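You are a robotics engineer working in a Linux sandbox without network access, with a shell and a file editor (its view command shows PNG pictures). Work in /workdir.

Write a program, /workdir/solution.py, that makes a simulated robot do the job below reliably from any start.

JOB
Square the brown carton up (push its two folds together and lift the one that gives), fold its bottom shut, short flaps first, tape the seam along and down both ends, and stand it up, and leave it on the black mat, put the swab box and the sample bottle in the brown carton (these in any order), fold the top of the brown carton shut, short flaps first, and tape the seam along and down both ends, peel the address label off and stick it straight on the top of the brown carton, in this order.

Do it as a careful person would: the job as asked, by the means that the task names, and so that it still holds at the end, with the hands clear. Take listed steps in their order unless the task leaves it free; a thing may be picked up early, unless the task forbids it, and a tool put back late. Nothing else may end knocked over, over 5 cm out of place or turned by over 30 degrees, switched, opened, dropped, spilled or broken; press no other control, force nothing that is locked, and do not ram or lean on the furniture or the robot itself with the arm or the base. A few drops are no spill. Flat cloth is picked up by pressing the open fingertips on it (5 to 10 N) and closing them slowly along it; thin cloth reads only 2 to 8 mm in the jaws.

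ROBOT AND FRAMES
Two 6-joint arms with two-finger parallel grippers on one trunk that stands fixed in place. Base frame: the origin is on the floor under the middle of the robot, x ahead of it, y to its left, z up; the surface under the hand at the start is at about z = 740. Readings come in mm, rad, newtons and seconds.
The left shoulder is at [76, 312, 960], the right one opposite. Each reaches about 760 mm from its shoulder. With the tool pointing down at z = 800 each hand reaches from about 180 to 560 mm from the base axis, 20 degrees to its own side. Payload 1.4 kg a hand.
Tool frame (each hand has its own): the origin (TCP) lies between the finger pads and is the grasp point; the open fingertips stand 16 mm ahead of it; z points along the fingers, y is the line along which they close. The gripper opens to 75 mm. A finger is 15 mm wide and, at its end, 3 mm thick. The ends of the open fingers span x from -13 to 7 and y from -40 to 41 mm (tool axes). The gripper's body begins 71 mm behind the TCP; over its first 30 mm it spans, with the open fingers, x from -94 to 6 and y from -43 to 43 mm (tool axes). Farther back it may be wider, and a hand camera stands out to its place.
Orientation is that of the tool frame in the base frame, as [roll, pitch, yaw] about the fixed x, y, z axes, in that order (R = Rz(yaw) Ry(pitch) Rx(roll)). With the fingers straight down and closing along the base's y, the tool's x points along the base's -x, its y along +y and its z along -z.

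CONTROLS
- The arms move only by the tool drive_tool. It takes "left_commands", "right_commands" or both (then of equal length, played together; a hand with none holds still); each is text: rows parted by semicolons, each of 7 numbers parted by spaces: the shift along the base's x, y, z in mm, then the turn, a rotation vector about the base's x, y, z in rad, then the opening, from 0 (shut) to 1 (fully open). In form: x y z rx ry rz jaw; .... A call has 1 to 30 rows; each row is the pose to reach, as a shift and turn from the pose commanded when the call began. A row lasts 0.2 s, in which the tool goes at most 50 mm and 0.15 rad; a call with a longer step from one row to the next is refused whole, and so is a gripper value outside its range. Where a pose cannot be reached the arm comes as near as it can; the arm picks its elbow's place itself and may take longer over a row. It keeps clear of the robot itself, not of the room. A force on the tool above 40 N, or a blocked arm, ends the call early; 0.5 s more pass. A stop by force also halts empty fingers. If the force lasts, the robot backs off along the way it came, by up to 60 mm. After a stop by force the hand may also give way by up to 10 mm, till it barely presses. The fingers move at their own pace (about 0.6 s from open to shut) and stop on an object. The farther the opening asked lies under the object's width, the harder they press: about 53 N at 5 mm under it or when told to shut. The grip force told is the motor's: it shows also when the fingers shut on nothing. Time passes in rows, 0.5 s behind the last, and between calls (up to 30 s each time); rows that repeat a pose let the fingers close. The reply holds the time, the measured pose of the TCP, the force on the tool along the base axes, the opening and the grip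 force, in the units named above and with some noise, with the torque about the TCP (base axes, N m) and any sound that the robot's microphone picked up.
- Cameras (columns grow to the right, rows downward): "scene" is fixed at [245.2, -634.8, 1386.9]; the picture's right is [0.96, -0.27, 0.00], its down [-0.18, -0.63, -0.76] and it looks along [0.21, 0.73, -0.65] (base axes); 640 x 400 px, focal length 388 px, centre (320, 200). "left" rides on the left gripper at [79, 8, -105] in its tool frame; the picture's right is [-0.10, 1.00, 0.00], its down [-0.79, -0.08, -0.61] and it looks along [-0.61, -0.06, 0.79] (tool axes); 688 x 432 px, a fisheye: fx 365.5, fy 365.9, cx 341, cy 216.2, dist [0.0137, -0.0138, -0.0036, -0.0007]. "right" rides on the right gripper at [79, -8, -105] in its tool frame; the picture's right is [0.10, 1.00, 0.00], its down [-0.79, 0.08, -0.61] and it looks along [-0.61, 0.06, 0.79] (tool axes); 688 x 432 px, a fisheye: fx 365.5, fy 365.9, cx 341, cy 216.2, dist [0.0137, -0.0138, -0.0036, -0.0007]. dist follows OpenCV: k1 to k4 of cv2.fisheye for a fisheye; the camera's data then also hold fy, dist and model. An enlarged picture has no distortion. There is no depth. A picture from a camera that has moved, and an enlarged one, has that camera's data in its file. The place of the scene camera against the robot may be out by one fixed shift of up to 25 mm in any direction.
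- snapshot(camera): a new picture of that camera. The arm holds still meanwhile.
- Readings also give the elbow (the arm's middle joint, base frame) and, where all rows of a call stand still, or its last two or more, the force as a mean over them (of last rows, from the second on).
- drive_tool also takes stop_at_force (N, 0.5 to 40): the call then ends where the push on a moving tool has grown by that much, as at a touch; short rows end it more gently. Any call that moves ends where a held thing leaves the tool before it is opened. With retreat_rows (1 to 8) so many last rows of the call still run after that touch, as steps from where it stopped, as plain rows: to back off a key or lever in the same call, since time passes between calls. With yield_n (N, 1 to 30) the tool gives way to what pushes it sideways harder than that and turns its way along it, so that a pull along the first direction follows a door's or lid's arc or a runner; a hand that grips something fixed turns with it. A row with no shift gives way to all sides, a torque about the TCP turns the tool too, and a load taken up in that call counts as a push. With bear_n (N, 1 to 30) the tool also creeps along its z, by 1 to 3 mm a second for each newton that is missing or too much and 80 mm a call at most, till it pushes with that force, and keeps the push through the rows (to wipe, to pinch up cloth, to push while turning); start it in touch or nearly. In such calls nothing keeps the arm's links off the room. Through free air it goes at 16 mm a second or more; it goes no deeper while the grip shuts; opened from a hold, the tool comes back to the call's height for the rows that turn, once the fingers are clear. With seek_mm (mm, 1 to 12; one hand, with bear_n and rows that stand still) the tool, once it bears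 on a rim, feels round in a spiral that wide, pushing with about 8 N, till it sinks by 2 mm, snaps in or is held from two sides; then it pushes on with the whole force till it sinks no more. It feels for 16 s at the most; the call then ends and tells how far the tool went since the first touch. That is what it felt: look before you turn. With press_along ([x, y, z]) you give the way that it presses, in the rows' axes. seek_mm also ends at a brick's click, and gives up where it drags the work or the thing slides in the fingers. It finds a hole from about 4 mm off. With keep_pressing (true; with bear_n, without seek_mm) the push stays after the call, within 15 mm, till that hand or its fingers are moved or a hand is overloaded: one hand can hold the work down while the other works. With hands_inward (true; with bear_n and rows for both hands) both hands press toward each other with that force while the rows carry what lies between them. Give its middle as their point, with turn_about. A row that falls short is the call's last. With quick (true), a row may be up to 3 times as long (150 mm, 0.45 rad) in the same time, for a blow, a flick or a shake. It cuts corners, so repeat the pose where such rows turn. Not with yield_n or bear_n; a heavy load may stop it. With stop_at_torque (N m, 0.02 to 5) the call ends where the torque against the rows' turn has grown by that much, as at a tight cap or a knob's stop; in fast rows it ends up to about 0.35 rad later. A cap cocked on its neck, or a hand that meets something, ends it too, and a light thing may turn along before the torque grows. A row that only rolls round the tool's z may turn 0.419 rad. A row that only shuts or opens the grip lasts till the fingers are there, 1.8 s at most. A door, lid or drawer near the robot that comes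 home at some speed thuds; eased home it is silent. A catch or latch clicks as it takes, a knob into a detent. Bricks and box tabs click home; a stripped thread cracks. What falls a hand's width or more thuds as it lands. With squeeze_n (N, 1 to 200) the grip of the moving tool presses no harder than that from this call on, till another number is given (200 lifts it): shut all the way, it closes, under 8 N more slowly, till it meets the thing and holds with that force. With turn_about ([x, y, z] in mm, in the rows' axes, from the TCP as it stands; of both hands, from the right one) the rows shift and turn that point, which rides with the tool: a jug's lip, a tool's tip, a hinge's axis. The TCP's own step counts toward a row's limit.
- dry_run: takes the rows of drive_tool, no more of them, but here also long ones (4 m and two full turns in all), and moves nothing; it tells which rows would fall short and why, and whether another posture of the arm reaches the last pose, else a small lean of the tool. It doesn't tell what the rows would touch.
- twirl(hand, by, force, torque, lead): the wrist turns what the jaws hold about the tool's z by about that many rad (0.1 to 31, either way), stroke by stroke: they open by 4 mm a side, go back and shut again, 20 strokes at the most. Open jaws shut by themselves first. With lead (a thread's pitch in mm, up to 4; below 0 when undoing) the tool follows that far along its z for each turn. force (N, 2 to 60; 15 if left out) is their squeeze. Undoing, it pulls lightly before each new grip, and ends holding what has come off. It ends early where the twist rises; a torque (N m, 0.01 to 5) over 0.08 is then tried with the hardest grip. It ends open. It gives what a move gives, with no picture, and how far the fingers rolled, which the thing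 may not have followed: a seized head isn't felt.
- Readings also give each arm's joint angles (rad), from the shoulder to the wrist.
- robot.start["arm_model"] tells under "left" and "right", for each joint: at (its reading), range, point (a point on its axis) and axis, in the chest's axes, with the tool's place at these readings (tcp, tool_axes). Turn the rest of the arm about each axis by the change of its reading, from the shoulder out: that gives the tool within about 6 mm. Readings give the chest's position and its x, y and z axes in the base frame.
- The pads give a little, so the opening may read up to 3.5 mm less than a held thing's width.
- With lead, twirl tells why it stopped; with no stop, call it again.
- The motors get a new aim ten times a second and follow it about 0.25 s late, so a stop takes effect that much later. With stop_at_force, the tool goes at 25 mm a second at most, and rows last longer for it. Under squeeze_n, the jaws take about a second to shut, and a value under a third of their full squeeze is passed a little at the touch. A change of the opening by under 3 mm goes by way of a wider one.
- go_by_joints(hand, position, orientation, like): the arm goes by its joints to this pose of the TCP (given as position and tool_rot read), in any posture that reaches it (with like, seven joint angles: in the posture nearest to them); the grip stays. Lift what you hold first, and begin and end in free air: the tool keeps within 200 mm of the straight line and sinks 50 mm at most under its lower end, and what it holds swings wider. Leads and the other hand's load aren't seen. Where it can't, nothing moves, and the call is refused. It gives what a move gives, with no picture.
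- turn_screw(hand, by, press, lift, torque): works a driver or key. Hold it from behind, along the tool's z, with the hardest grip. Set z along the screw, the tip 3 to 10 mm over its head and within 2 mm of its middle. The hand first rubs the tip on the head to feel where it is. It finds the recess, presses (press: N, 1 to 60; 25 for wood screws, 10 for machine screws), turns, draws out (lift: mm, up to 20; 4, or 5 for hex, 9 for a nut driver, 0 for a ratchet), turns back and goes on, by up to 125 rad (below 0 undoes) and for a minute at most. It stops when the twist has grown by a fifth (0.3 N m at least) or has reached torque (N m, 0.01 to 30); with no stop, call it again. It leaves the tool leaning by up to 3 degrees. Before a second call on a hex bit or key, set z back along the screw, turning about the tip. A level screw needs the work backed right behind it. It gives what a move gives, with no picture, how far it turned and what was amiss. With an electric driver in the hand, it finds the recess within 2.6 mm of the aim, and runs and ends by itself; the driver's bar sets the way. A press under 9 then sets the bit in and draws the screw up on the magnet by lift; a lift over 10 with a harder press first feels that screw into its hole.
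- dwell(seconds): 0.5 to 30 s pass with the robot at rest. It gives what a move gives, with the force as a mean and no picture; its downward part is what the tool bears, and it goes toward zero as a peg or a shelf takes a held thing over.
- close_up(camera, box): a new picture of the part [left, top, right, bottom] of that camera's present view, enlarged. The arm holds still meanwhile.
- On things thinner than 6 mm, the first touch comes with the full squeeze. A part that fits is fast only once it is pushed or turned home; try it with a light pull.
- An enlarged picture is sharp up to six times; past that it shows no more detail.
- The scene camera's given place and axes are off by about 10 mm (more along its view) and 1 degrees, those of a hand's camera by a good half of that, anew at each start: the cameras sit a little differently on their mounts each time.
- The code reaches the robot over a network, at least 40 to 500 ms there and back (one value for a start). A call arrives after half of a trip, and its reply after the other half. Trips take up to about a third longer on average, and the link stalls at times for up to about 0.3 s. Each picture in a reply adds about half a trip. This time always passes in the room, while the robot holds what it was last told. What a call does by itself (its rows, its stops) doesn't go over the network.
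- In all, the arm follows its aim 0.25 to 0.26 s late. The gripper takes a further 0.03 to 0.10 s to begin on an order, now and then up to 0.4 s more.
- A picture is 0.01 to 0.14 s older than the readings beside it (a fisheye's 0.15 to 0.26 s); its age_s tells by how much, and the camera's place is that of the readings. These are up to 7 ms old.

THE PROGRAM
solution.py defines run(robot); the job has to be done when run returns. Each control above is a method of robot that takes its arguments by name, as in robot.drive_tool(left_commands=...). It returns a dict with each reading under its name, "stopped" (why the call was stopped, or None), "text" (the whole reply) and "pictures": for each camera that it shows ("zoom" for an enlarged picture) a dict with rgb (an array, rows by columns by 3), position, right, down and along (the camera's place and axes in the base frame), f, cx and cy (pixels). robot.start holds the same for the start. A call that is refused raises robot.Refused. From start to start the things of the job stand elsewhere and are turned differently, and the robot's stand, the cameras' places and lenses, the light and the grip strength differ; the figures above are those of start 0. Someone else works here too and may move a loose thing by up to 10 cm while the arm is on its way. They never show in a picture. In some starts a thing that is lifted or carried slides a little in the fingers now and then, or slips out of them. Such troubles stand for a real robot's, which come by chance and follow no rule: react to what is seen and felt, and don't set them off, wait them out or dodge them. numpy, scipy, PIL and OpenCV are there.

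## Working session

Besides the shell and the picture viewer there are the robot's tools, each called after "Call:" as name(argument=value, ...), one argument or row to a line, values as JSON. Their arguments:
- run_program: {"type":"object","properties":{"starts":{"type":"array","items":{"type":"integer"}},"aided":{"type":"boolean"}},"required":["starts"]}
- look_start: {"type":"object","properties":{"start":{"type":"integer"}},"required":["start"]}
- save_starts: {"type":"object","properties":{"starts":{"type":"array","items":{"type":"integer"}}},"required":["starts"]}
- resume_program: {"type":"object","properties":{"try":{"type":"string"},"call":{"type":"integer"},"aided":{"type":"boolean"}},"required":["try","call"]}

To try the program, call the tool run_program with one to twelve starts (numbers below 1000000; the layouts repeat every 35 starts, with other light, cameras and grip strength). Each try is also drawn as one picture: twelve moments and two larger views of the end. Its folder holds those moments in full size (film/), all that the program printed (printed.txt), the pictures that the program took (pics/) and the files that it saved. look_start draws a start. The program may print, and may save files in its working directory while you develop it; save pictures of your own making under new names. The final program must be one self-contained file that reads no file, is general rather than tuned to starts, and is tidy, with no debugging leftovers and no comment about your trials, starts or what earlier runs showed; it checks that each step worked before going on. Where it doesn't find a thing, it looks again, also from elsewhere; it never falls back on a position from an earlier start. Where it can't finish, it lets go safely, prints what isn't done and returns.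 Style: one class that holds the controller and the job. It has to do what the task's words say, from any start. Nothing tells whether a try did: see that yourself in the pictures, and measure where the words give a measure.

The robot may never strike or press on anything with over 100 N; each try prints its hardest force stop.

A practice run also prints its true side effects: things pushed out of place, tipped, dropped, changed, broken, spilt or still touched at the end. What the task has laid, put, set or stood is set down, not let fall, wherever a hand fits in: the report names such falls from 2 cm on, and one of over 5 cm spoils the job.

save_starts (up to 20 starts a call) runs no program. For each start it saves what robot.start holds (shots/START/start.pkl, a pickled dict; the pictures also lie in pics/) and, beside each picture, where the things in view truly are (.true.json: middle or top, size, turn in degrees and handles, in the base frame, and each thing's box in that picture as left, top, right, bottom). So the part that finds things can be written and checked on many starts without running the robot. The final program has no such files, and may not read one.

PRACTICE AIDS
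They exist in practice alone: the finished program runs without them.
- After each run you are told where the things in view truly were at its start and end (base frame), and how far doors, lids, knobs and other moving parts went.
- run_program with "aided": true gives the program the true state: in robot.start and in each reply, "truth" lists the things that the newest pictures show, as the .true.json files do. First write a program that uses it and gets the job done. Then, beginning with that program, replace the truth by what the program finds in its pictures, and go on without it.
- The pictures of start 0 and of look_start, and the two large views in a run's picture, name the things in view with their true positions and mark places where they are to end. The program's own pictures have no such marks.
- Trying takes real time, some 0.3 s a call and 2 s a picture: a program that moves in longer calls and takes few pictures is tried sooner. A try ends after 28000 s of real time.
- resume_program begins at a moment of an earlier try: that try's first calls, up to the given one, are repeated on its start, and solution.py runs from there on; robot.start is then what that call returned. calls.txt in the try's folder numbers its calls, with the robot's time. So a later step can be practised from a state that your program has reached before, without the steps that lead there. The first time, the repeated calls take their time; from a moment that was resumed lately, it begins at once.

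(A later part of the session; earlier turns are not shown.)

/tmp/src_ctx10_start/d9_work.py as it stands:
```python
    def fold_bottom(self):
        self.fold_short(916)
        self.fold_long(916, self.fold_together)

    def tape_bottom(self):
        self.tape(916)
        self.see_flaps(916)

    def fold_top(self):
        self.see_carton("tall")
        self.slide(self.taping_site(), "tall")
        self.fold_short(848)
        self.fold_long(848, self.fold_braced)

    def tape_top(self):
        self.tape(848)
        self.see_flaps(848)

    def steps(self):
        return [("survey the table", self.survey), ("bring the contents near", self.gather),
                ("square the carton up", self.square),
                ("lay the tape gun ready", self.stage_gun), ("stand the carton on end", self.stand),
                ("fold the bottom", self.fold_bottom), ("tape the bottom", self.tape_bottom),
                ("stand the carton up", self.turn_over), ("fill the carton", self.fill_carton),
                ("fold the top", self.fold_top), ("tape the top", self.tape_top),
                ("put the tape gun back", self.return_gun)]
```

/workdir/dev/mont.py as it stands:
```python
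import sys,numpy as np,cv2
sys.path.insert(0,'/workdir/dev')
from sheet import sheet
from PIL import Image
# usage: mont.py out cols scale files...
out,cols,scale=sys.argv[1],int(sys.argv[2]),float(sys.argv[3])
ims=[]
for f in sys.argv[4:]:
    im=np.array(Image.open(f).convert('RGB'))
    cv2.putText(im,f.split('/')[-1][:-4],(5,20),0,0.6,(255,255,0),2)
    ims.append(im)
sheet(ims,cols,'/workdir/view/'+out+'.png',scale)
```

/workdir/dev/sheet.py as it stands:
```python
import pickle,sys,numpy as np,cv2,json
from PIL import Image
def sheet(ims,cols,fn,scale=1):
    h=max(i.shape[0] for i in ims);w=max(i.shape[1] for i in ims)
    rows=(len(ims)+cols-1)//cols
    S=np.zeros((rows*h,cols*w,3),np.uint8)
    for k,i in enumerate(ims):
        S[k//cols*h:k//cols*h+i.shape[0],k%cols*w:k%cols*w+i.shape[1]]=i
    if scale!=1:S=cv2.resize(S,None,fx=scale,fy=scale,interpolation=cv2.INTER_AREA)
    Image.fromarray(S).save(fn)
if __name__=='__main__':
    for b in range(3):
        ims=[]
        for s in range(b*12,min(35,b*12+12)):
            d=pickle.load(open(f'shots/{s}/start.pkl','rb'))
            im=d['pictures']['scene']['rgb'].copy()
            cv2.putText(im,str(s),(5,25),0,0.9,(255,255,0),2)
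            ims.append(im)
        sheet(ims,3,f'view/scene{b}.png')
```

```bash
cd /workdir; G='fold |TROUBLE|END|DONE|plan load|plan \(|see |put gun' W=170 N=50 ./logs | sed -E 's/ F\([^)]*\)//g; s/ LB.*//'; ./res 103_start108 6 6
```

```text
== 104_start115
141 see (454 -78 6) 1 (662 751 694 680 621 639) (0.9 0.9) C=[382 -83 863] y-84 LW=89 
145 fold 0 (1.8 -0.4) (2.0 2.0) l(381 -84 968) r(529 -70 968) C=[379 -71 863] y-90 BB=6 FB=5 LW=89 
146 fold 14 (10 8) (1.7 2.1) l(389 -85 967) r(526 -71 969) C=[382 -72 863] y-91 BB=11 FB=10 LW=90 
147 fold 22 (18 16) (2.2 2.8) l(395 -86 966) r(522 -73 968) C=[383 -73 863] y-92 BB=15 FB=16 LW=90 
148 fold 30 (25 26) (2.9 4) l(402 -86 964) r(514 -74 965) C=[384 -73 863] y-92 BB=22 FB=22 LW=89 
149 fold 39 (35 34) (4 4) l(410 -86 959) r(509 -75 963) C=[382 -73 863] y-92 BB=25 FB=32 LW=89 
150 fold 48 (44 39) (4 5) l(416 -86 954) r(505 -76 961) C=[381 -73 863] y-92 BB=28 FB=41 LW=89 
151 fold 53 (49 49) (5 6) l(419 -86 951) r(498 -77 956) C=[381 -73 863] y-92 BB=39 FB=46 LW=89 
152 fold 63 (58 68) (5 7) l(424 -86 944) r(483 -78 945) C=[381 -73 863] y-92 BB=60 FB=56 LW=89 
153 fold 72 (68 78) (6 6) l(429 -86 937) r(473 -78 936) C=[383 -73 863] y-92 BB=73 FB=67 LW=89 
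154 fold 82 (82 86) (7 5) l(434 -81 925) r(469 -78 925) C=[384 -72 863] y-92 BB=84 FB=83 LW=88 
155 fold 90 (88 90) (7 5) l(435 -79 920) r(470 -79 919) C=[384 -72 863] y-92 LW=88 
162 see (456 -76 -2.0) 4 (509 547 612 626 685 661) (0.9 0.9) C=[386 -71 863] y-92 BB=52 FB=52 LW=88 
162 plan (457 -78 6) (25 10) 18
174 see (461 -79 6) 0 (651) (1.0 0.8) C=[390 -80 863] y-84 BB=52 FB=52 LW=87 
236 put gun (399 -292 49) l(244 391 1016) r(379 -341 820) C=[393 -82 863] y-84 
241 see (464 -80 6) 0 (561) (0.9 1.0) C=[394 -82 863] y-84 LW=87 
DONE 6 fold and tape the long bottom flaps call 244 time 531.9
248 see (465 -81 7) 0 (746 670) (0.9 0.9) C=[394 -82 863] y-84 LW=87 
248 plan (435 -33 5) (25 10) 30
259 see (446 -32 4) 0 (567 476) (0.9 0.9) C=[517 -19 794] y-85 LW=87 
259 plan (435 -33 5) (25 10) 37
270 see (466 -27 4) 1 (729 806) (1.0 0.9) C~[430 -29 744] y-86 t0 LW=87 
270 plan (435 -33 5) (25 10) 18
281 see (387 -37 1.3) 0 (785 721) (1.0 0.8) C=[458 -30 794] y-88 LW=87 
DONE 7 stand the carton up call 281 time 644.9
281 plan load (433 -37 0.8) 32 (387 -37 1.3) 5
281 plan (433 -37 0.8) (25 10) 27
293 see (433 -40 1.6) 0 (770) (1.0 0.9) C=[504 -33 794] y-89 LW=87 
303 plan (14 30) 25
DONE 8 put the swab box in call 319 time 719.0
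319 plan load (434 -39 1.6) 32 (433 -40 1.6) 31
328 plan (10 30) 25
DONE 9 put the sample bottle in call 344 time 762.5
END calls 348 cpu 27 time 769.1 troubles 0 MB 198
103_start108 call 125
2475 solution.py
```

Call:
resume_program(
  try="103_start108",
  call=125,
  aided=true,
)

```text
start 108: the program ran to its end; ended at 562 s after 106 calls; force stops 0; side effects: none; picture: runs/105_start108/film.png
truly, at the start (base frame, mm): brown carton middle [380.0, 70.0, 744.0], turned -90.0 degrees; black mat top [385.0, 0.0, 742.0], turned -90.0 degrees; swab box middle [307.0, 259.0, 760.0], turned 50.0 degrees; brown carton inside top [335.0, 70.0, 815.0], turned -90.0 degrees; sample bottle middle [425.0, 329.0, 777.0], turned 29.0 degrees; address label middle [540.0, 275.0, 815.0], turned -90.0 degrees; brown carton back bottom flap middle [294.0, -70.0, 753.0], turned to 0.0 degrees (shut 90.0, open 0.0); brown carton right bottom flap middle [298.0, -100.0, 746.0], turned to -0.0 degrees (shut 90.0, open 0.0); brown carton front bottom flap middle [294.0, 70.0, 744.0], turned to 0.0 degrees (shut 90.0, open 0.0); brown carton back wall middle [380.0, -70.0, 753.0], turned to 178.0 degrees (shut 90.0, open 0.0); brown carton left bottom flap middle [298.0, 100.0, 750.0], turned to 0.0 degrees (shut 90.0, open 0.0); brown carton right wall middle [380.0, -100.0, 746.0], turned to 2.0 degrees (shut 90.0, open 0.0); brown carton left wall middle [380.0, 100.0, 750.0], turned to 2.0 degrees (shut 90.0, open 0.0); brown carton back top flap middle [466.0, -70.0, 753.0], turned to 0.0 degrees (shut 90.0, open 0.0); brown carton right top flap middle [462.0, -100.0, 746.0], turned to -0.0 degrees (shut 90.0, open 0.0); brown carton front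 top flap middle [466.0, 70.0, 744.0], turned to 0.0 degrees (shut 90.0, open 0.0)
truly, at the end (base frame, mm): brown carton middle [387.0, -78.0, 863.0], turned -83.0 degrees; black mat top [385.0, 0.0, 742.0], turned -90.0 degrees; swab box middle [307.0, 259.0, 760.0], turned 50.0 degrees; brown carton inside top [459.0, -69.0, 908.0], turned -83.0 degrees; sample bottle middle [425.0, 329.0, 777.0], turned 29.0 degrees; address label middle [540.0, 275.0, 815.0], turned -90.0 degrees; red tape gun middle [335.0, -246.0, 769.0], turned -42.0 degrees; green tea towel middle [358.0, -476.0, 757.0]; brown carton right wall middle [472.0, -173.0, 863.0], turned to 87.2 degrees (shut 90.0, open 0.0); brown carton right bottom flap middle [469.0, -138.0, 910.0], turned to 90.3 degrees (shut 90.0, open 0.0); brown carton front bottom flap middle [423.0, -74.0, 914.0], turned to 90.4 degrees (shut 90.0, open 0.0); brown carton right top flap middle [471.0, -173.0, 781.0], turned to 0.3 degrees (shut 90.0, open 0.0); brown carton front top flap middle [387.0, -78.0, 777.0], turned to -0.9 degrees (shut 90.0, open 0.0); brown carton back bottom flap middle [495.0, -71.0, 914.0], turned to 90.2 degrees (shut 90.0, open 0.0); brown carton left wall middle [447.0, 29.0, 863.0], turned to 87.2 degrees (shut 90.0, open 0.0); brown carton left bottom flap middle [449.0, -7.0, 910.0], turned to 90.7 degrees (shut 90.0, open 0.0)
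truly, parts that move: brown carton back bottom flap turns from 90 (shut) to 0 (open) degrees: 0 at the start, 0 to 90.3 on the way, 90.2 at the end; brown carton right bottom flap turns from 90 (shut) to 0 (open) degrees: -0 at the start, -0.3 to 151.3 on the way, 90.3 at the end; brown carton front bottom flap turns from 90 (shut) to 0 (open) degrees: 0 at the start, 0 to 90.4 on the way, 90.4 at the end; brown carton back wall turns from 90 (shut) to 0 (open) degrees: 178 at the start, 45 to 178 on the way, 92.8 at the end; brown carton left bottom flap turns from 90 (shut) to 0 (open) degrees: 0 at the start, -0.2 to 151.9 on the way, 90.7 at the end; brown carton right wall turns from 90 (shut) to 0 (open) degrees: 2 at the start, 2 to 135 on the way, 87.2 at the end; brown carton left wall turns from 90 (shut) to 0 (open) degrees: 2 at the start, 2 to 135 on the way, 87.2 at the end; brown carton back top flap turns from 90 (shut) to 0 (open) degrees: 0 at the start, -0.7 to 2.2 on the way, 1.6 at the end
```

```bash
cd /workdir; G='fold |TROUBLE|END|DONE|gun|tape' W=170 N=50 ./logs | sed -E 's/ F\([^)]*\)//g; s/ LB.*//'
```

```text
== 105_start108
133 fold 0 (-0.6 -0.0) (2.0 2.0) l(377 -75 969) r(527 -56 968) C=[376 -68 863] y-84 BB=7 FB=5 LW=87 
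134 fold 13 (8 9) (2.1 2.0) l(385 -75 965) r(524 -58 969) C=[379 -66 863] y-86 BB=11 FB=9 LW=87 
135 fold 22 (15 14) (2.9 2.7) l(391 -74 963) r(521 -59 968) C=[381 -65 863] y-86 BB=15 FB=14 LW=87 
136 fold 28 (22 25) (4 4) l(397 -74 962) r(514 -61 965) C=[383 -65 863] y-87 BB=23 FB=19 LW=87 
137 fold 36 (32 33) (5 4) l(405 -74 959) r(508 -62 962) C=[383 -65 863] y-87 BB=27 FB=28 LW=87 
138 fold 46 (42 38) (5 5) l(412 -73 953) r(505 -62 961) C=[382 -65 863] y-87 BB=29 FB=38 LW=87 
139 fold 52 (48 47) (6 6) l(415 -73 949) r(497 -63 957) C=[381 -65 863] y-87 BB=37 FB=44 LW=87 
140 fold 61 (58 64) (6 7) l(421 -72 943) r(483 -64 948) C=[382 -65 863] y-87 BB=58 FB=55 LW=87 
141 fold 72 (71 82) (7 6) l(428 -72 934) r(469 -66 933) C=[384 -65 863] y-87 BB=78 FB=69 LW=87 
142 fold 85 (88 89) (7 5) l(432 -67 920) r(468 -65 921) C=[384 -65 863] y-87 BB=88 LW=87 
165 locate gun (347 -248 -41) (3 1.8 1.0) 0.8 1.0 C=[394 -78 863] y-83 BB=51 FB=52 LW=87 
167 locate gun (348 -249 -41) (1.8 -1.1 -0.0) 0.7 1.0 C=[394 -78 863] y-83 BB=51 FB=52 
170 grip gun 22 21 l(236 332 980) r(297 -229 750) C=[394 -78 863] y-83 BB~51 FB=52 
176 held gun (0.0 0.0 0.0) (1.9 1.9 0.8 0.9) 0.8 C=[394 -78 863] y-83 G(495 -329 965) y97 t90 BB=51 FB=52 LW=87 
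221 put gun (343 -250 -42) l(252 391 1017) r(294 -229 820) C=[395 -79 863] y-83 
225 plan tape (206 44 0)
227 plan tape (206 44 44)
DONE 6 fold and tape the long bottom flaps call 227 time 551.3
END calls 231 cpu 12 time 562.4 troubles 0 MB 198
```

```bash
cd /workdir; grep -n "plan tape" runs/104_start115/log.txt; for d in runs/10[013]_*; do awk '/DONE 6/{f=1} /DONE 7/{f=0} f' $d/log.txt | grep "plan tape" | sed 's/.*tape//' | tr '\n' ' '; echo -n "|"; done; echo; ls runs/104_start115/v*see.jpg; python3 dev/mont.py a 1 1 $(ls runs/104_start115/v*see.jpg | sed -n '5,6p')
```

```text
55:241 plan tape (200 44 0)
56:244 plan tape (200 44 44)
59:248 plan tape (198 42 44)
66:259 plan tape (132 0 0)
79:281 plan tape (16 42 4)
 (206 44 44)  (0 0 0) | (206 44 44) | (206 44 2)  (0 0 0) | (202 38 0)  (30 0 0) | (204 42 44)  (0 0 0) | (204 44 44)  (0 0 0) | (206 44 44)  (0 0 0)  (0 0 0) | (206 44 6)  (12 0 0) | (202 44 36)  (16 0 0) | (202 42 44)  (0 0 0) || (204 42 44)  (0 0 0) | (202 42 44)  (0 38 2) || (204 40 44)  (26 0 4) | (202 44 44)  (0 0 0) | (200 44 0)  (0 2 0) | (204 42 20)  (0 0 0) | (206 44 44)  (0 6 0) || (206 44 44)  (168 0 2)  (0 18 0)  (0 4 2) | (202 42 44)  (4 6 2) | (204 42 44)  (0 16 2) | (202 42 44)  (0 0 2) | (202 44 0)  (62 0 2) | (202 44 44)  (10 0 0) || (202 44 44)  (6 0 0) | (200 44 44)  (0 0 2) | (198 42 44)  (14 12 0) | (204 44 44)  (0 4 0) | (204 44 34)  (12 0 0) || (204 44 30)  (0 22 2) | (202 42 44)  (8 44 2) | (206 44 44)  (0 40 0) |
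runs/104_start115/v11_see.jpg
runs/104_start115/v12_see.jpg
runs/104_start115/v13_see.jpg
runs/104_start115/v17_see.jpg
runs/104_start115/v18_see.jpg
runs/104_start115/v19_see.jpg
runs/104_start115/v20_see.jpg
runs/104_start115/v21_see.jpg
runs/104_start115/v22_see.jpg
```

View /workdir/view/a.png

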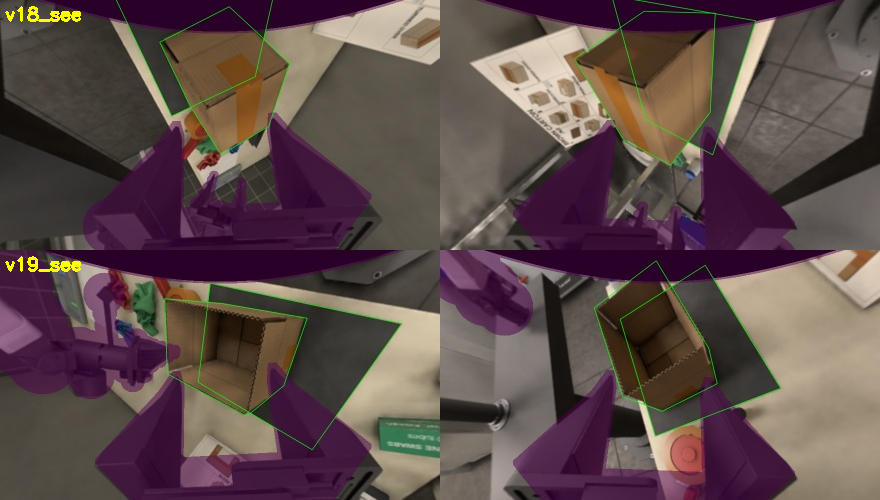

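```bash
cd /workdir; ls; wc -l src/*; cat src/d5_tape.py
```

```text
backup
build
cl
dev
last
logs
pics
res
runs
shots
solution.py
src
start0
view
   403 src/a_base.py
   105 src/b_things.py
   511 src/c_core.py
   103 src/d0_survey.py
   178 src/d1_square.py
   217 src/d2_pick.py
   135 src/d3_carry.py
   158 src/d4_fold.py
   161 src/d5_tape.py
   118 src/d6_load.py
   114 src/d7_label.py
   123 src/d9_work.py
     3 src/e_run.py
    34 src/hook.py
   112 src/z_dev.py
  2475 total
    # ------------------------------------------------------------------------- taping

    def roller(self, y, z, slant, force=ZERO, place=None):
        """The gun's roller over the carton's seam; at a slant of 90 the gun hangs straight down."""
        point, R = self.seat
        axes = rx(90 - slant) @ leaning(-1, 90, 0) @ by_the_neck()[1].T
        return on(self.places["carton"] if place is None else place, vec(0, y, z), axes @ R, None, force, (ROLLER - point) @ R)

    def roll(self, y, z, slant, press=ZERO, pull=ZERO, speed=7):
        """Moves the roller while it presses on the carton and pulls at the tape; gives what was heard."""
        target = self.roller(y, z, slant, press + pull)
        heard = self.move(speed, 1, right=target)
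        self.trace("roll", y, z, slant, self.lag("right", target.point), heard)
        self.trim("right", target.point, rz(self.places["carton"][2]) @ unit(press), 0.6)
        return heard

    def hold_down(self, target, hints=()):
        """Presses the left hand's tips on the carton; gives the way by which it came."""
        way = self.travel("left", shifted(target, 65 * Z), hints=hints)
        self.reach(within=3, left=shifted(target, 55 * Z))
        self.move(8, 2, left=[target, pressing(target, -22 * Z)])
        self.trace("hold", self.lag("left"))
        return way

    def tape_lengths(self, top):
        """How much tape the latest pictures show on both sides of the seam: along it, down the left and right ends.

        On a shaded end, the tape's sheen dulls its colour; there it is told by being unlike the wall beside it.
        """
        place, across, down = self.places["carton"], (-7, 7, -48, 48), np.arange(top - 1, top - 44, -2)
        lengths = []
        for normal, points in ((Z, grid(across, np.arange(1 - END, END, 2), [top])), (Y, grid(across, [END], down)),
                               (-Y, grid(across, [-END], down))):
            spots = at(place, points).reshape(4, -1, 3)
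            taped = np.zeros(spots[:2, :, 0].shape, bool)
            for view in self.views:
                if unit(view.eye[0] - spots[0, 0]) @ rz(place[2]) @ normal > 0.2:
                    pixels = project(view.eye, spots).clip(-1, WIDTH)
                    taped |= sample(evidence(view, "gaudy"), pixels[:2]) > 0
                    if normal is not Z:
                        tones = sample(np.dstack(view.tones).astype(np.float32), pixels)
                        unlike = norm(tones[:2, None] - tones[2:]).min(1) > 0.09
                        taped |= unlike & (sample(evidence(view, "brown"), pixels) > 0).all(0)
            lengths.append(2 * int(taped.all(0).sum()))
        self.trace("plan", "tape", lengths)
        return np.array(lengths)

    def check_tape(self, top):
        """Glare or a slanting view may hide the tape, so an end that shows too little is looked at again."""
        self.see_carton(block(2 * SIDE, 2 * END, MAT_TOP, top))
        for again in (True, True, False):
            short = self.tape_lengths(top) < (170, 30, 30)
            if not short.any():
                return
            for (hand, side), missing in zip(SIDES.items(), short[0] | short[1:]):
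                if again and missing:
                    self.views.append(self.look(hand, at(self.places["carton"], (0, side * END, top - 20)), novelty=25,
                                                distance=(230, 380), steep=(30, 55), inward=(55, 115)))
        self.taped = None
        raise RuntimeError("the tape does not cover the seam and both ends")

    def taping_leeway(self, place, top, slant):
        """The leeway of the right arm on its way with the gun, and of the left one where it reaches over that."""
        def slack(*way):
            return np.min([self.joints("right", self.roller(y, top + z, tilt, place=place))[1] for y, z, tilt in way], 0)

        def hold(settings):
            rolling = self.roller(END + 22, top - 10, slant, place=place)
            targets = [shifted(holding(place, top, *settings), z * Z) for z in (-15, 65)]
            return np.min([np.minimum(self.apart({"left": target, "right": rolling}) - 12,
                                      3 * self.joints("left", target)[1]) for target in targets], 0)

        return np.min([5 * slack((-END - 45, -50, 62), (-END - 12, -56, 62), (END + 22, 18, 140), (END + 57, 60, 110)) + 5,
                       5 * slack((END + 15, 12, slant), (END + 15, -70, slant), (END + 28, -45, slant)),
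                       np.max([hold(settings) for settings in HOLDS], 0)], 0)

    def taping_reach(self, top, place):
        """The gun's slant for the left end of the carton at that place, and the arms' leeway."""
        slants = np.arange(170, 146, -2.5)
        leeway = self.taping_leeway(place + 0 * slants[:, None], top, slants)
        return slants[np.argmax(np.minimum(leeway, 17))], leeway.max()

    def tapeable(self, top):
        """Whether the carton stands about as well for taping as on its site."""
        place, site = self.places["carton"], self.sites[top]
        enough = min(11, self.taping_reach(top, site)[1] - 2)
        return self.taping_reach(top, place)[1] > enough and (np.abs(place - site) < (45, 45, 12)).all()

    def tape(self, top):
        """Runs one strip up the right end, along the seam and down the left end, and cuts it."""
        self.take_gun(top)
        hold = on(self.places["carton"], top * Z, rz(-90) @ leaning(1, 45, 0), 0.9)
        self.hold_down(hold)
        self.tape_up(top)
        self.move(12, left=[hold, shifted(hold, 30 * Z)])
        self.travel("left", vec(25, -15, 105, 78, 0, 0), 0)
        slant = self.taping_reach(top, self.places["carton"])[0]
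        self.tape_along(top, slant)
        self.tape_down(top, slant)
        self.taped = top
        self.put("right", self.stage)

    def tape_up(self, top):
        """Sticks the tape to the right end, rolls up it, and lifts the roller over the edge onto the seam."""
        wall, level = -END - ROLLER_RADIUS, top + ROLLER_RADIUS
        for _ in range(2):
            self.roll(wall - 20, top - 56, 62, speed=15)
        for force in (5.5, 7, 8.5):
            self.roll(wall, top - 56, 62, force * Y, speed=5)
            if "rip" in self.roll(wall, top - 36, 62, force * Y, Z, 5):
                break
        else:
            raise RuntimeError("the tape does not stick")
        self.roll(wall, top - 13, 62, 5.5 * Y, 1.5 * Z, 5)
        self.roll(wall - 2, top, 62, speed=5)
        self.roll(wall - 2, level + 10, 62)
        self.roll(14 - END, level + 10, 62)
        self.roll(16 - END, level, 62, -7 * Z, 0.5 * Y, 5)
        self.lay(level, 45 - END)

    def lay(self, level, goal):
        """Rolls on along the seam; where no tape is heard to unroll, it goes back and presses harder."""
        def roll(y, force, pull):
            return self.roll(y, level, np.interp(y, (45 - END, END - 42, END - 12), (62, 120, 130)), -force * Z, pull * Y)

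        for force in PRESSES:
            if force > PRESSES[0]:
                roll(max(goal - 60, 14 - END), force, -1.5)
            if "rip" in roll(goal, force, 1.5):
                return
        raise RuntimeError("the tape does not follow the roller")

    def tape_along(self, top, slant):
        """Rolls along the seam and past the far edge, and slants the gun for the way down."""
        level = top + ROLLER_RADIUS
        for y in np.linspace(75 - END, END - 12, 5):
            self.lay(level, y)
        self.roll(END - 10, level + 5, 135)
        self.roll(END + 22, level + 5, 140)
        self.roll(END + 22, top - 10, slant)

    def tape_down(self, top, slant):
        """Rolls down the left end while the left arm reaches over the right one and holds the carton; then cuts."""
        place, wall = self.places["carton"], END + ROLLER_RADIUS

        def leeway(*settings):
            targets = [shifted(holding(place, top, *settings), z * Z) for z in (-15, 65)]
            return self.leeway({"left": targets}, ["carton"], True)

        settings, gap = self.choose(leeway, (0, 0, -40, 35, 0), (-30, -60, -90, 10, -90), (30, 40, 10, 45, 90), 35)
        self.trace("plan", "hold", slant, settings, gap, self.taping_reach(top, place))
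        arch = [(a, *rest, 0, 0) for a in (25, -15, -45) for rest in ((-25, 75, 45), (-5, 50, 45), (15, 40, 55))]
        hold = holding(place, top, *settings)
        way = self.hold_down(hold, arch)
        for depth in (13, 28, 45):
            self.roll(wall, top - depth, slant, -5.5 * Y, -2 * Z, 5)
        self.roll(wall + 14, top - 45, slant)
        self.move(12, left=[hold, shifted(hold, 65 * Z)])
        self.travel("left", way[0], hints=[*way, *arch])
        self.move(15, right=[self.roller(wall + 25, top - 40, 135), self.roller(wall + 45, top + 60, 110)])
```

```bash
cd /workdir; cat src/d3_carry.py; cat src/d9_work.py
```

```text
    # ------------------------------------------------------------------------- moving the carton

    def see_carton(self, *shapes, inwards=((50, 110),) * 2):
        """Finds the carton in a picture from each hand; tells which of these shapes it has."""
        near = self.places["carton"]
        self.views = self.views_of(near, shapes[0][..., 2].max() - 70, inwards)
        fits = [self.fit(self.views, [("brown", shape, 1)], near, (120, 120, 35)) for shape in shapes]
        best = int(np.argmax([score for _, score in fits]))
        self.note("carton", fits[best][0], shapes[best])
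        self.trace("see", self.views, [("brown", part, 1) for part in shapes[best].reshape(-1, 8, 3)], fits[best][0], best,
                   [fit[1] / 100 for fit in fits], fill(self.views, [("brown", shapes[best], 1)], fits[best][0]))
        if fill(self.views, [("brown", shapes[best], 1)], fits[best][0])[0] < 0.6:
            raise RuntimeError("the carton is not where it was left")
        return best

    def see_flaps(self, top):
        """Finds the standing carton; tells which of its upper flaps (near, far, short ones) have been folded."""
        states = ((0, 0, 0), (0, 0, 90), (52, 0, 90), (0, 52, 90), (52, 52, 90), (90, 90, 90))
        best = self.see_carton(*(flapped(top, (*state, state[2])) for state in states), inwards=((98, 135), (20, 80)))
        return [angle > 0 for angle in states[best]]

    def site_leeway(self, site, ignore=()):
        return self.clear_of_things(site, rim(2 * SIDE, 2 * END, 770)[0][::3], ignore)

    def taping_site(self, top):
        """The free place on the mat that suits the arms best for taping at that height."""
        def leeway(x, y, yaw, slant):
            site = vec(x, y, yaw)
            overhang = mat[1] - 92 - y
            return np.min([self.site_leeway(site, ["gun"]) - 5, self.taping_leeway(site, top, slant), 20 - overhang / 2], 0)

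        mat = self.places["mat"]
        low, high = (mat[0] - 60, mat[1] - 112, -4, 150), (mat[0] + 88, mat[1] + 75, 15, 170)
        liked = np.clip((460, max(-75, mat[1] - 92), 6, 165), low, high)
        settings, gap = self.choose(leeway, liked, low, high, 20)
        self.trace("plan", "site", settings, gap)
        return settings[:3]

    def carry(self, grip, site, lift, landing, stagger=0, roll=0):
        """Pinches the end walls at the grip, lifts that point and brings it to its landing on the site.

        Off its centre of weight, the lifted carton swings round until the mat stops it, or it hangs free; then
        it is rolled home over its lowest edge.  An untaped one leans to the right: the right hand touches it
        first, and is staggered so as to press it toward square.
        """
        place = self.places["carton"]
        start, end = at(place, grip * X + 7 * Y) + place * Z, at(site, landing * X) + site * Z
        low, rest = grip[2], landing[2]
        arc = [(-roll * behind, rest + roll * above - 2) for behind, above in ((1, 0.53), (0.62, 0.46), (0.29, 0.29), (0, 0))]
        stages = [(0, 0, z, offs, 0) for z, offs in ((low + 45, (16, 36)), (low, (11, 23)), (low, (11, 0)), (low, (0, 0)))]
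        stages += [(share, -roll * share, z, (0, 0), 7) for share, z in ((0, low), (0.3, (low + lift) / 2), (0.8, lift), (1, lift))]
        stages += [(1, x, z, (0, 0), 7) for x, z in (arc if roll else arc[-1:])]
        stages += [(1, 0, z, (off, off), 0) for z, off in ((rest, 0), (rest, 20), (rest + 45, 26))]

        def ways(first, last):
            return both(lambda side: [
                pinch(start + share * (end - start), side, vec(x, 0, z) - side * stagger * vec(share, 0, 1 - share) / 2,
                      first + share * (last - first), offs[side < 0], force) for share, x, z, offs, force in stages])

        pitches, leeway = self.choose(lambda *pitches: self.leeway(ways(*pitches), ["carton"]),
                                      (25, 10), (0, -10), (55, 50), 18)
        self.trace("plan", site, pitches, leeway)
        way = ways(*pitches)

        def play(speed, first, last):
            self.move(speed, 3, **{hand: way[hand][first:last] for hand in SIDES})
            self.trace("carry", last)
            return norm(self.where("left", CORNER) - self.where("right", CORNER)) - 2 * END

        self.bring(**{hand: way[hand][0] for hand in SIDES})
        self.reach(within=3, **{hand: way[hand][1] for hand in SIDES})
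        if abs(play(6, 2, 5)) < 15:
            play(10, 5, 8)
            play(7, 8, -3)
            play(9, -3, None)
            self.places["carton"] = site
        else:
            self.move(9, **{hand: way[hand][1::-1] for hand in SIDES})
        self.solids["carton"] = [solid(self.places["carton"], block(200, 2 * END, TABLE, rest + 90))]

    def stand(self):
        """Stands the lying tube on its top flaps, square and at the taping site."""
        site = self.sites[BOTTOM]
        for _ in range(8):
            place, angle, shape = self.see_tube(self.places["carton"], lying_tube, standing_tube)
            if shape is standing_tube:
                if abs(angle - 90) < 8 and (np.abs(place - site) < (14, 14, 5)).all():
                    return
                self.true_up(place, angle, site)
            elif angle < 78:
                self.square()
            else:
                self.carry(vec(-38, 0, 790), site, 914, vec(-25.5, 0, 900.5), np.clip(50 - angle / 2, -4, 8))
        raise RuntimeError("the carton does not stand square")

    def true_up(self, place, angle, site):
        """Takes the standing tube by its short flaps to the site, and there bends it a little past square."""
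        past = np.clip(162 - 0.8 * angle, 75, 112)
        stages = ((place, angle, 1020, 0.8), (place, angle, 962, 0.8), (place, angle, 962, 0), (site, past, 964, 0),
                  (site, 90, 964, 0), (site, 90, 962, 0.5), (site, 90, 1015, 0.5))

        def ways(pitch):
            return both(lambda side: [on(spot, vec(0, 101.5 * side, z), rz(bend - 90) @ leaning(side, pitch, 0), jaw,
                                         point=ZERO) for spot, bend, z, jaw in stages])

        pitch, leeway = self.choose(lambda pitch: self.leeway(ways(pitch), ["carton"]), [15], [10], [50], 15)
        self.trace("plan", pitch, leeway)
        way = ways(pitch[0])
        self.bring(**{hand: way[hand][0] for hand in SIDES})
        for first, last, hold in ((1, 2, 1), (2, 3, 4), (3, 4, 15), (4, 6, 3), (6, 7, 0)):
            self.move(9, hold, **{hand: way[hand][first:last] for hand in SIDES})
            self.trace("true", last)
        self.note("carton", site, standing_tube(90))

    def slide(self, site, shape, near=(14, 14, 5), enough=lambda: False):
        """Slides the standing carton until it is so near to a site, or stands well enough."""
        for leniency in (1, 1, 1.3, 1.6, 2):
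            if enough() or (np.abs(self.places["carton"] - site) < leniency * np.array(near)).all():
                return
            self.carry(815 * Z, site, 815, 815 * Z)
            self.see_carton(shape)
        raise RuntimeError("the carton does not come to its place")

    def turn_over(self):
        """Turns the carton over toward the far side, and stands it where it is to be filled."""
        site = self.loading_site()[0] - 13 * X  # it slides on a little as it lands
        for _ in range(10):
            if self.see_carton(TALL, LYING):
                self.carry(vec(-5, 0, 785), site, 851, vec(-30.5, 0, 834))
            elif self.tape_lengths(BOTTOM)[0] > 100:
                self.carry(vec(-42, 0, 830), site, 902, vec(42, 0, 828), roll=115)
            else:
                return
        raise RuntimeError("the carton does not turn over")

    # ------------------------------------------------------------------------- the job

    def make_room(self):
        """Brings the contents near, and lays the gun aside if it hinders the hand that will open the carton."""
        self.fetch(*HANDLES)
        flat = self.places["carton"]
        if self.squaring_site(flat)[1] < 13:
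            site = self.squaring_site(flat, ["gun"])[0]
            way = np.linspace(*(at(place, -70 * Y) + place * Z for place in (flat, site)), 4)
            reserved = [solid(place, block(*FLAT_SIZE, TABLE, 751)) for place in way]
            reserved.append(solid(site, block(130, 100, TABLE, 790, -20, -290)))
            if self.plan_stage([self.gun_grip()[0]], reserved)[1] > 7:
                self.stage_gun(reserved=reserved)

    def prepare_taping(self):
        """Chooses where the carton will be taped, and lays the gun ready, clear of its way there."""
        self.sites = {top: self.taping_site(top) for top in (BOTTOM, TOP)}
        way = np.linspace(self.places["carton"], self.sites[BOTTOM], 3)
        self.stage_gun(by_the_neck(), reserved=[solid(place, block(235, 2 * END, TABLE, 790)) for place in way])

    def bring_to_taping_site(self):
        self.see_carton(TALL)
        self.slide(self.sites[TOP], TALL)

    def settle_on_mat(self):
        """Slides the carton in if a corner stands over the mat's edge."""
        place, mat = self.places["carton"], self.places["mat"]
        if (np.abs(at(place, SHUT) - mat * (1, 1, 0))[:, :2] > np.array(MAT_SIZE) / 2 - 1).any():
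            self.slide(mat + (place - mat).clip((-45, -65, 0), (45, 65, 0)), SHUT, (12, 12, 6))

    def close(self, top):
        if self.taped != top:
            self.fold_long(top)
            self.tape(top)
        self.check_tape(top)

    def steps(self):
        return [("survey the table", self.survey),
                ("make room", self.make_room),
                ("square the carton up", self.square),
                ("lay the tape gun ready", self.prepare_taping),
                ("stand the carton on end", self.stand),
                ("fold the short bottom flaps", lambda: self.fold_short(BOTTOM)),
                ("fold and tape the long bottom flaps", lambda: self.close(BOTTOM)),
                ("stand the carton up", self.turn_over),
                ("put the swab box in", lambda: self.stow("box")),
                ("put the sample bottle in", lambda: self.stow("bottle")),
                ("slide the carton back", self.bring_to_taping_site),
                ("fold the short top flaps", lambda: self.fold_short(TOP)),
                ("fold and tape the long top flaps", lambda: self.close(TOP)),
                ("leave the carton on the mat", self.settle_on_mat),
                ("put the tape gun back", self.return_gun),
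                ("stick the label on", self.label)]

    def withdraw(self, hand):
        """Stops pressing, frees fingers that are shut on the carton and lifts the hand out of the things."""
        arm, pose = self.arms[hand], self.pose(hand)
        arm.goal, arm.force, arm.bias = arm.q, ZERO, np.zeros(6)
        if arm.held and arm.width < GRIPS[arm.held[0]][2][0] - 4:
            name, point, R = arm.held
            axes = pose.R @ R.T
            self.places[name] = vec(*(pose.p - axes @ (point * (1, 1, 0)))[:2], atan(axes[1, 0], axes[0, 0]))
            self.release(hand, 0)
        elif not len(arm.cargo) and arm.jaw == 0 and arm.width > 2:
            self.release(hand, min(1, arm.width / 75 + 0.2))
        lifts = aim(pose.p + np.arange(0, 180, 15)[:, None] * Z, pose.R, point=ZERO)
        q, slack = self.joints(hand, lifts)
        enough = (self.room(hand, q, ignore=["arm"]) > 12) | np.r_[slack[1:] < 0, True]
        self.move(10, **{hand: aim(lifts.p[enough.argmax()], pose.R, point=ZERO)})

    def put_away(self, hand):
        """Sets what the hand holds down where it came from, and parks the arm."""
        arm = self.arms[hand]
        if arm.held:
            self.put(hand, self.places[arm.held[0]])
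        self.park(hand)
        self.rest(hand)

    def recover(self):
        """Brings both arms to rest, clear of everything."""
        if "mat" in self.places:
            for _ in range(3):
                if all([self.attempt(lambda: action(hand)) for action in (self.withdraw, self.put_away) for hand in SIDES]):
                    break
        if "gun" in self.homes and not self.arms["right"].held:
            self.attempt(lambda: self.find("right", "gun"))

    @staticmethod
    def attempt(action):
        try:
            action()
        except Exception as trouble:
            print("Trouble:", trouble)
            return False
        return True

    def give_up(self):
        """Leaves the label on its feeder and the gun in its place."""
        if len(self.arms["left"].cargo) and not self.arms["left"].held:
            self.travel("left", on(self.places["label"], vec(-50, -20, 880), leaning(1, 58, 0) @ rz(-90)))
            self.release("left", 0.5)
        if "gun" in self.homes and abs(wrap(self.places["gun"][2] - self.homes["gun"][2])) > 15:
            self.return_gun()

    def persist(self, step):
        """Each step looks at how things stand, so one that fails can be begun again once the hands are free."""
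        for _ in range(5):
            if self.attempt(step):
                return True
            self.recover()
            if any(arm.held for arm in self.arms.values()):
                break
        return False

    def work(self):
        steps = self.steps()
        for number, (_, step) in enumerate(steps):
            if not self.persist(step):
                self.attempt(self.give_up)
                print("Not done: " + "; ".join(name for name, _ in steps[number:]))
                break
        self.recover()
```

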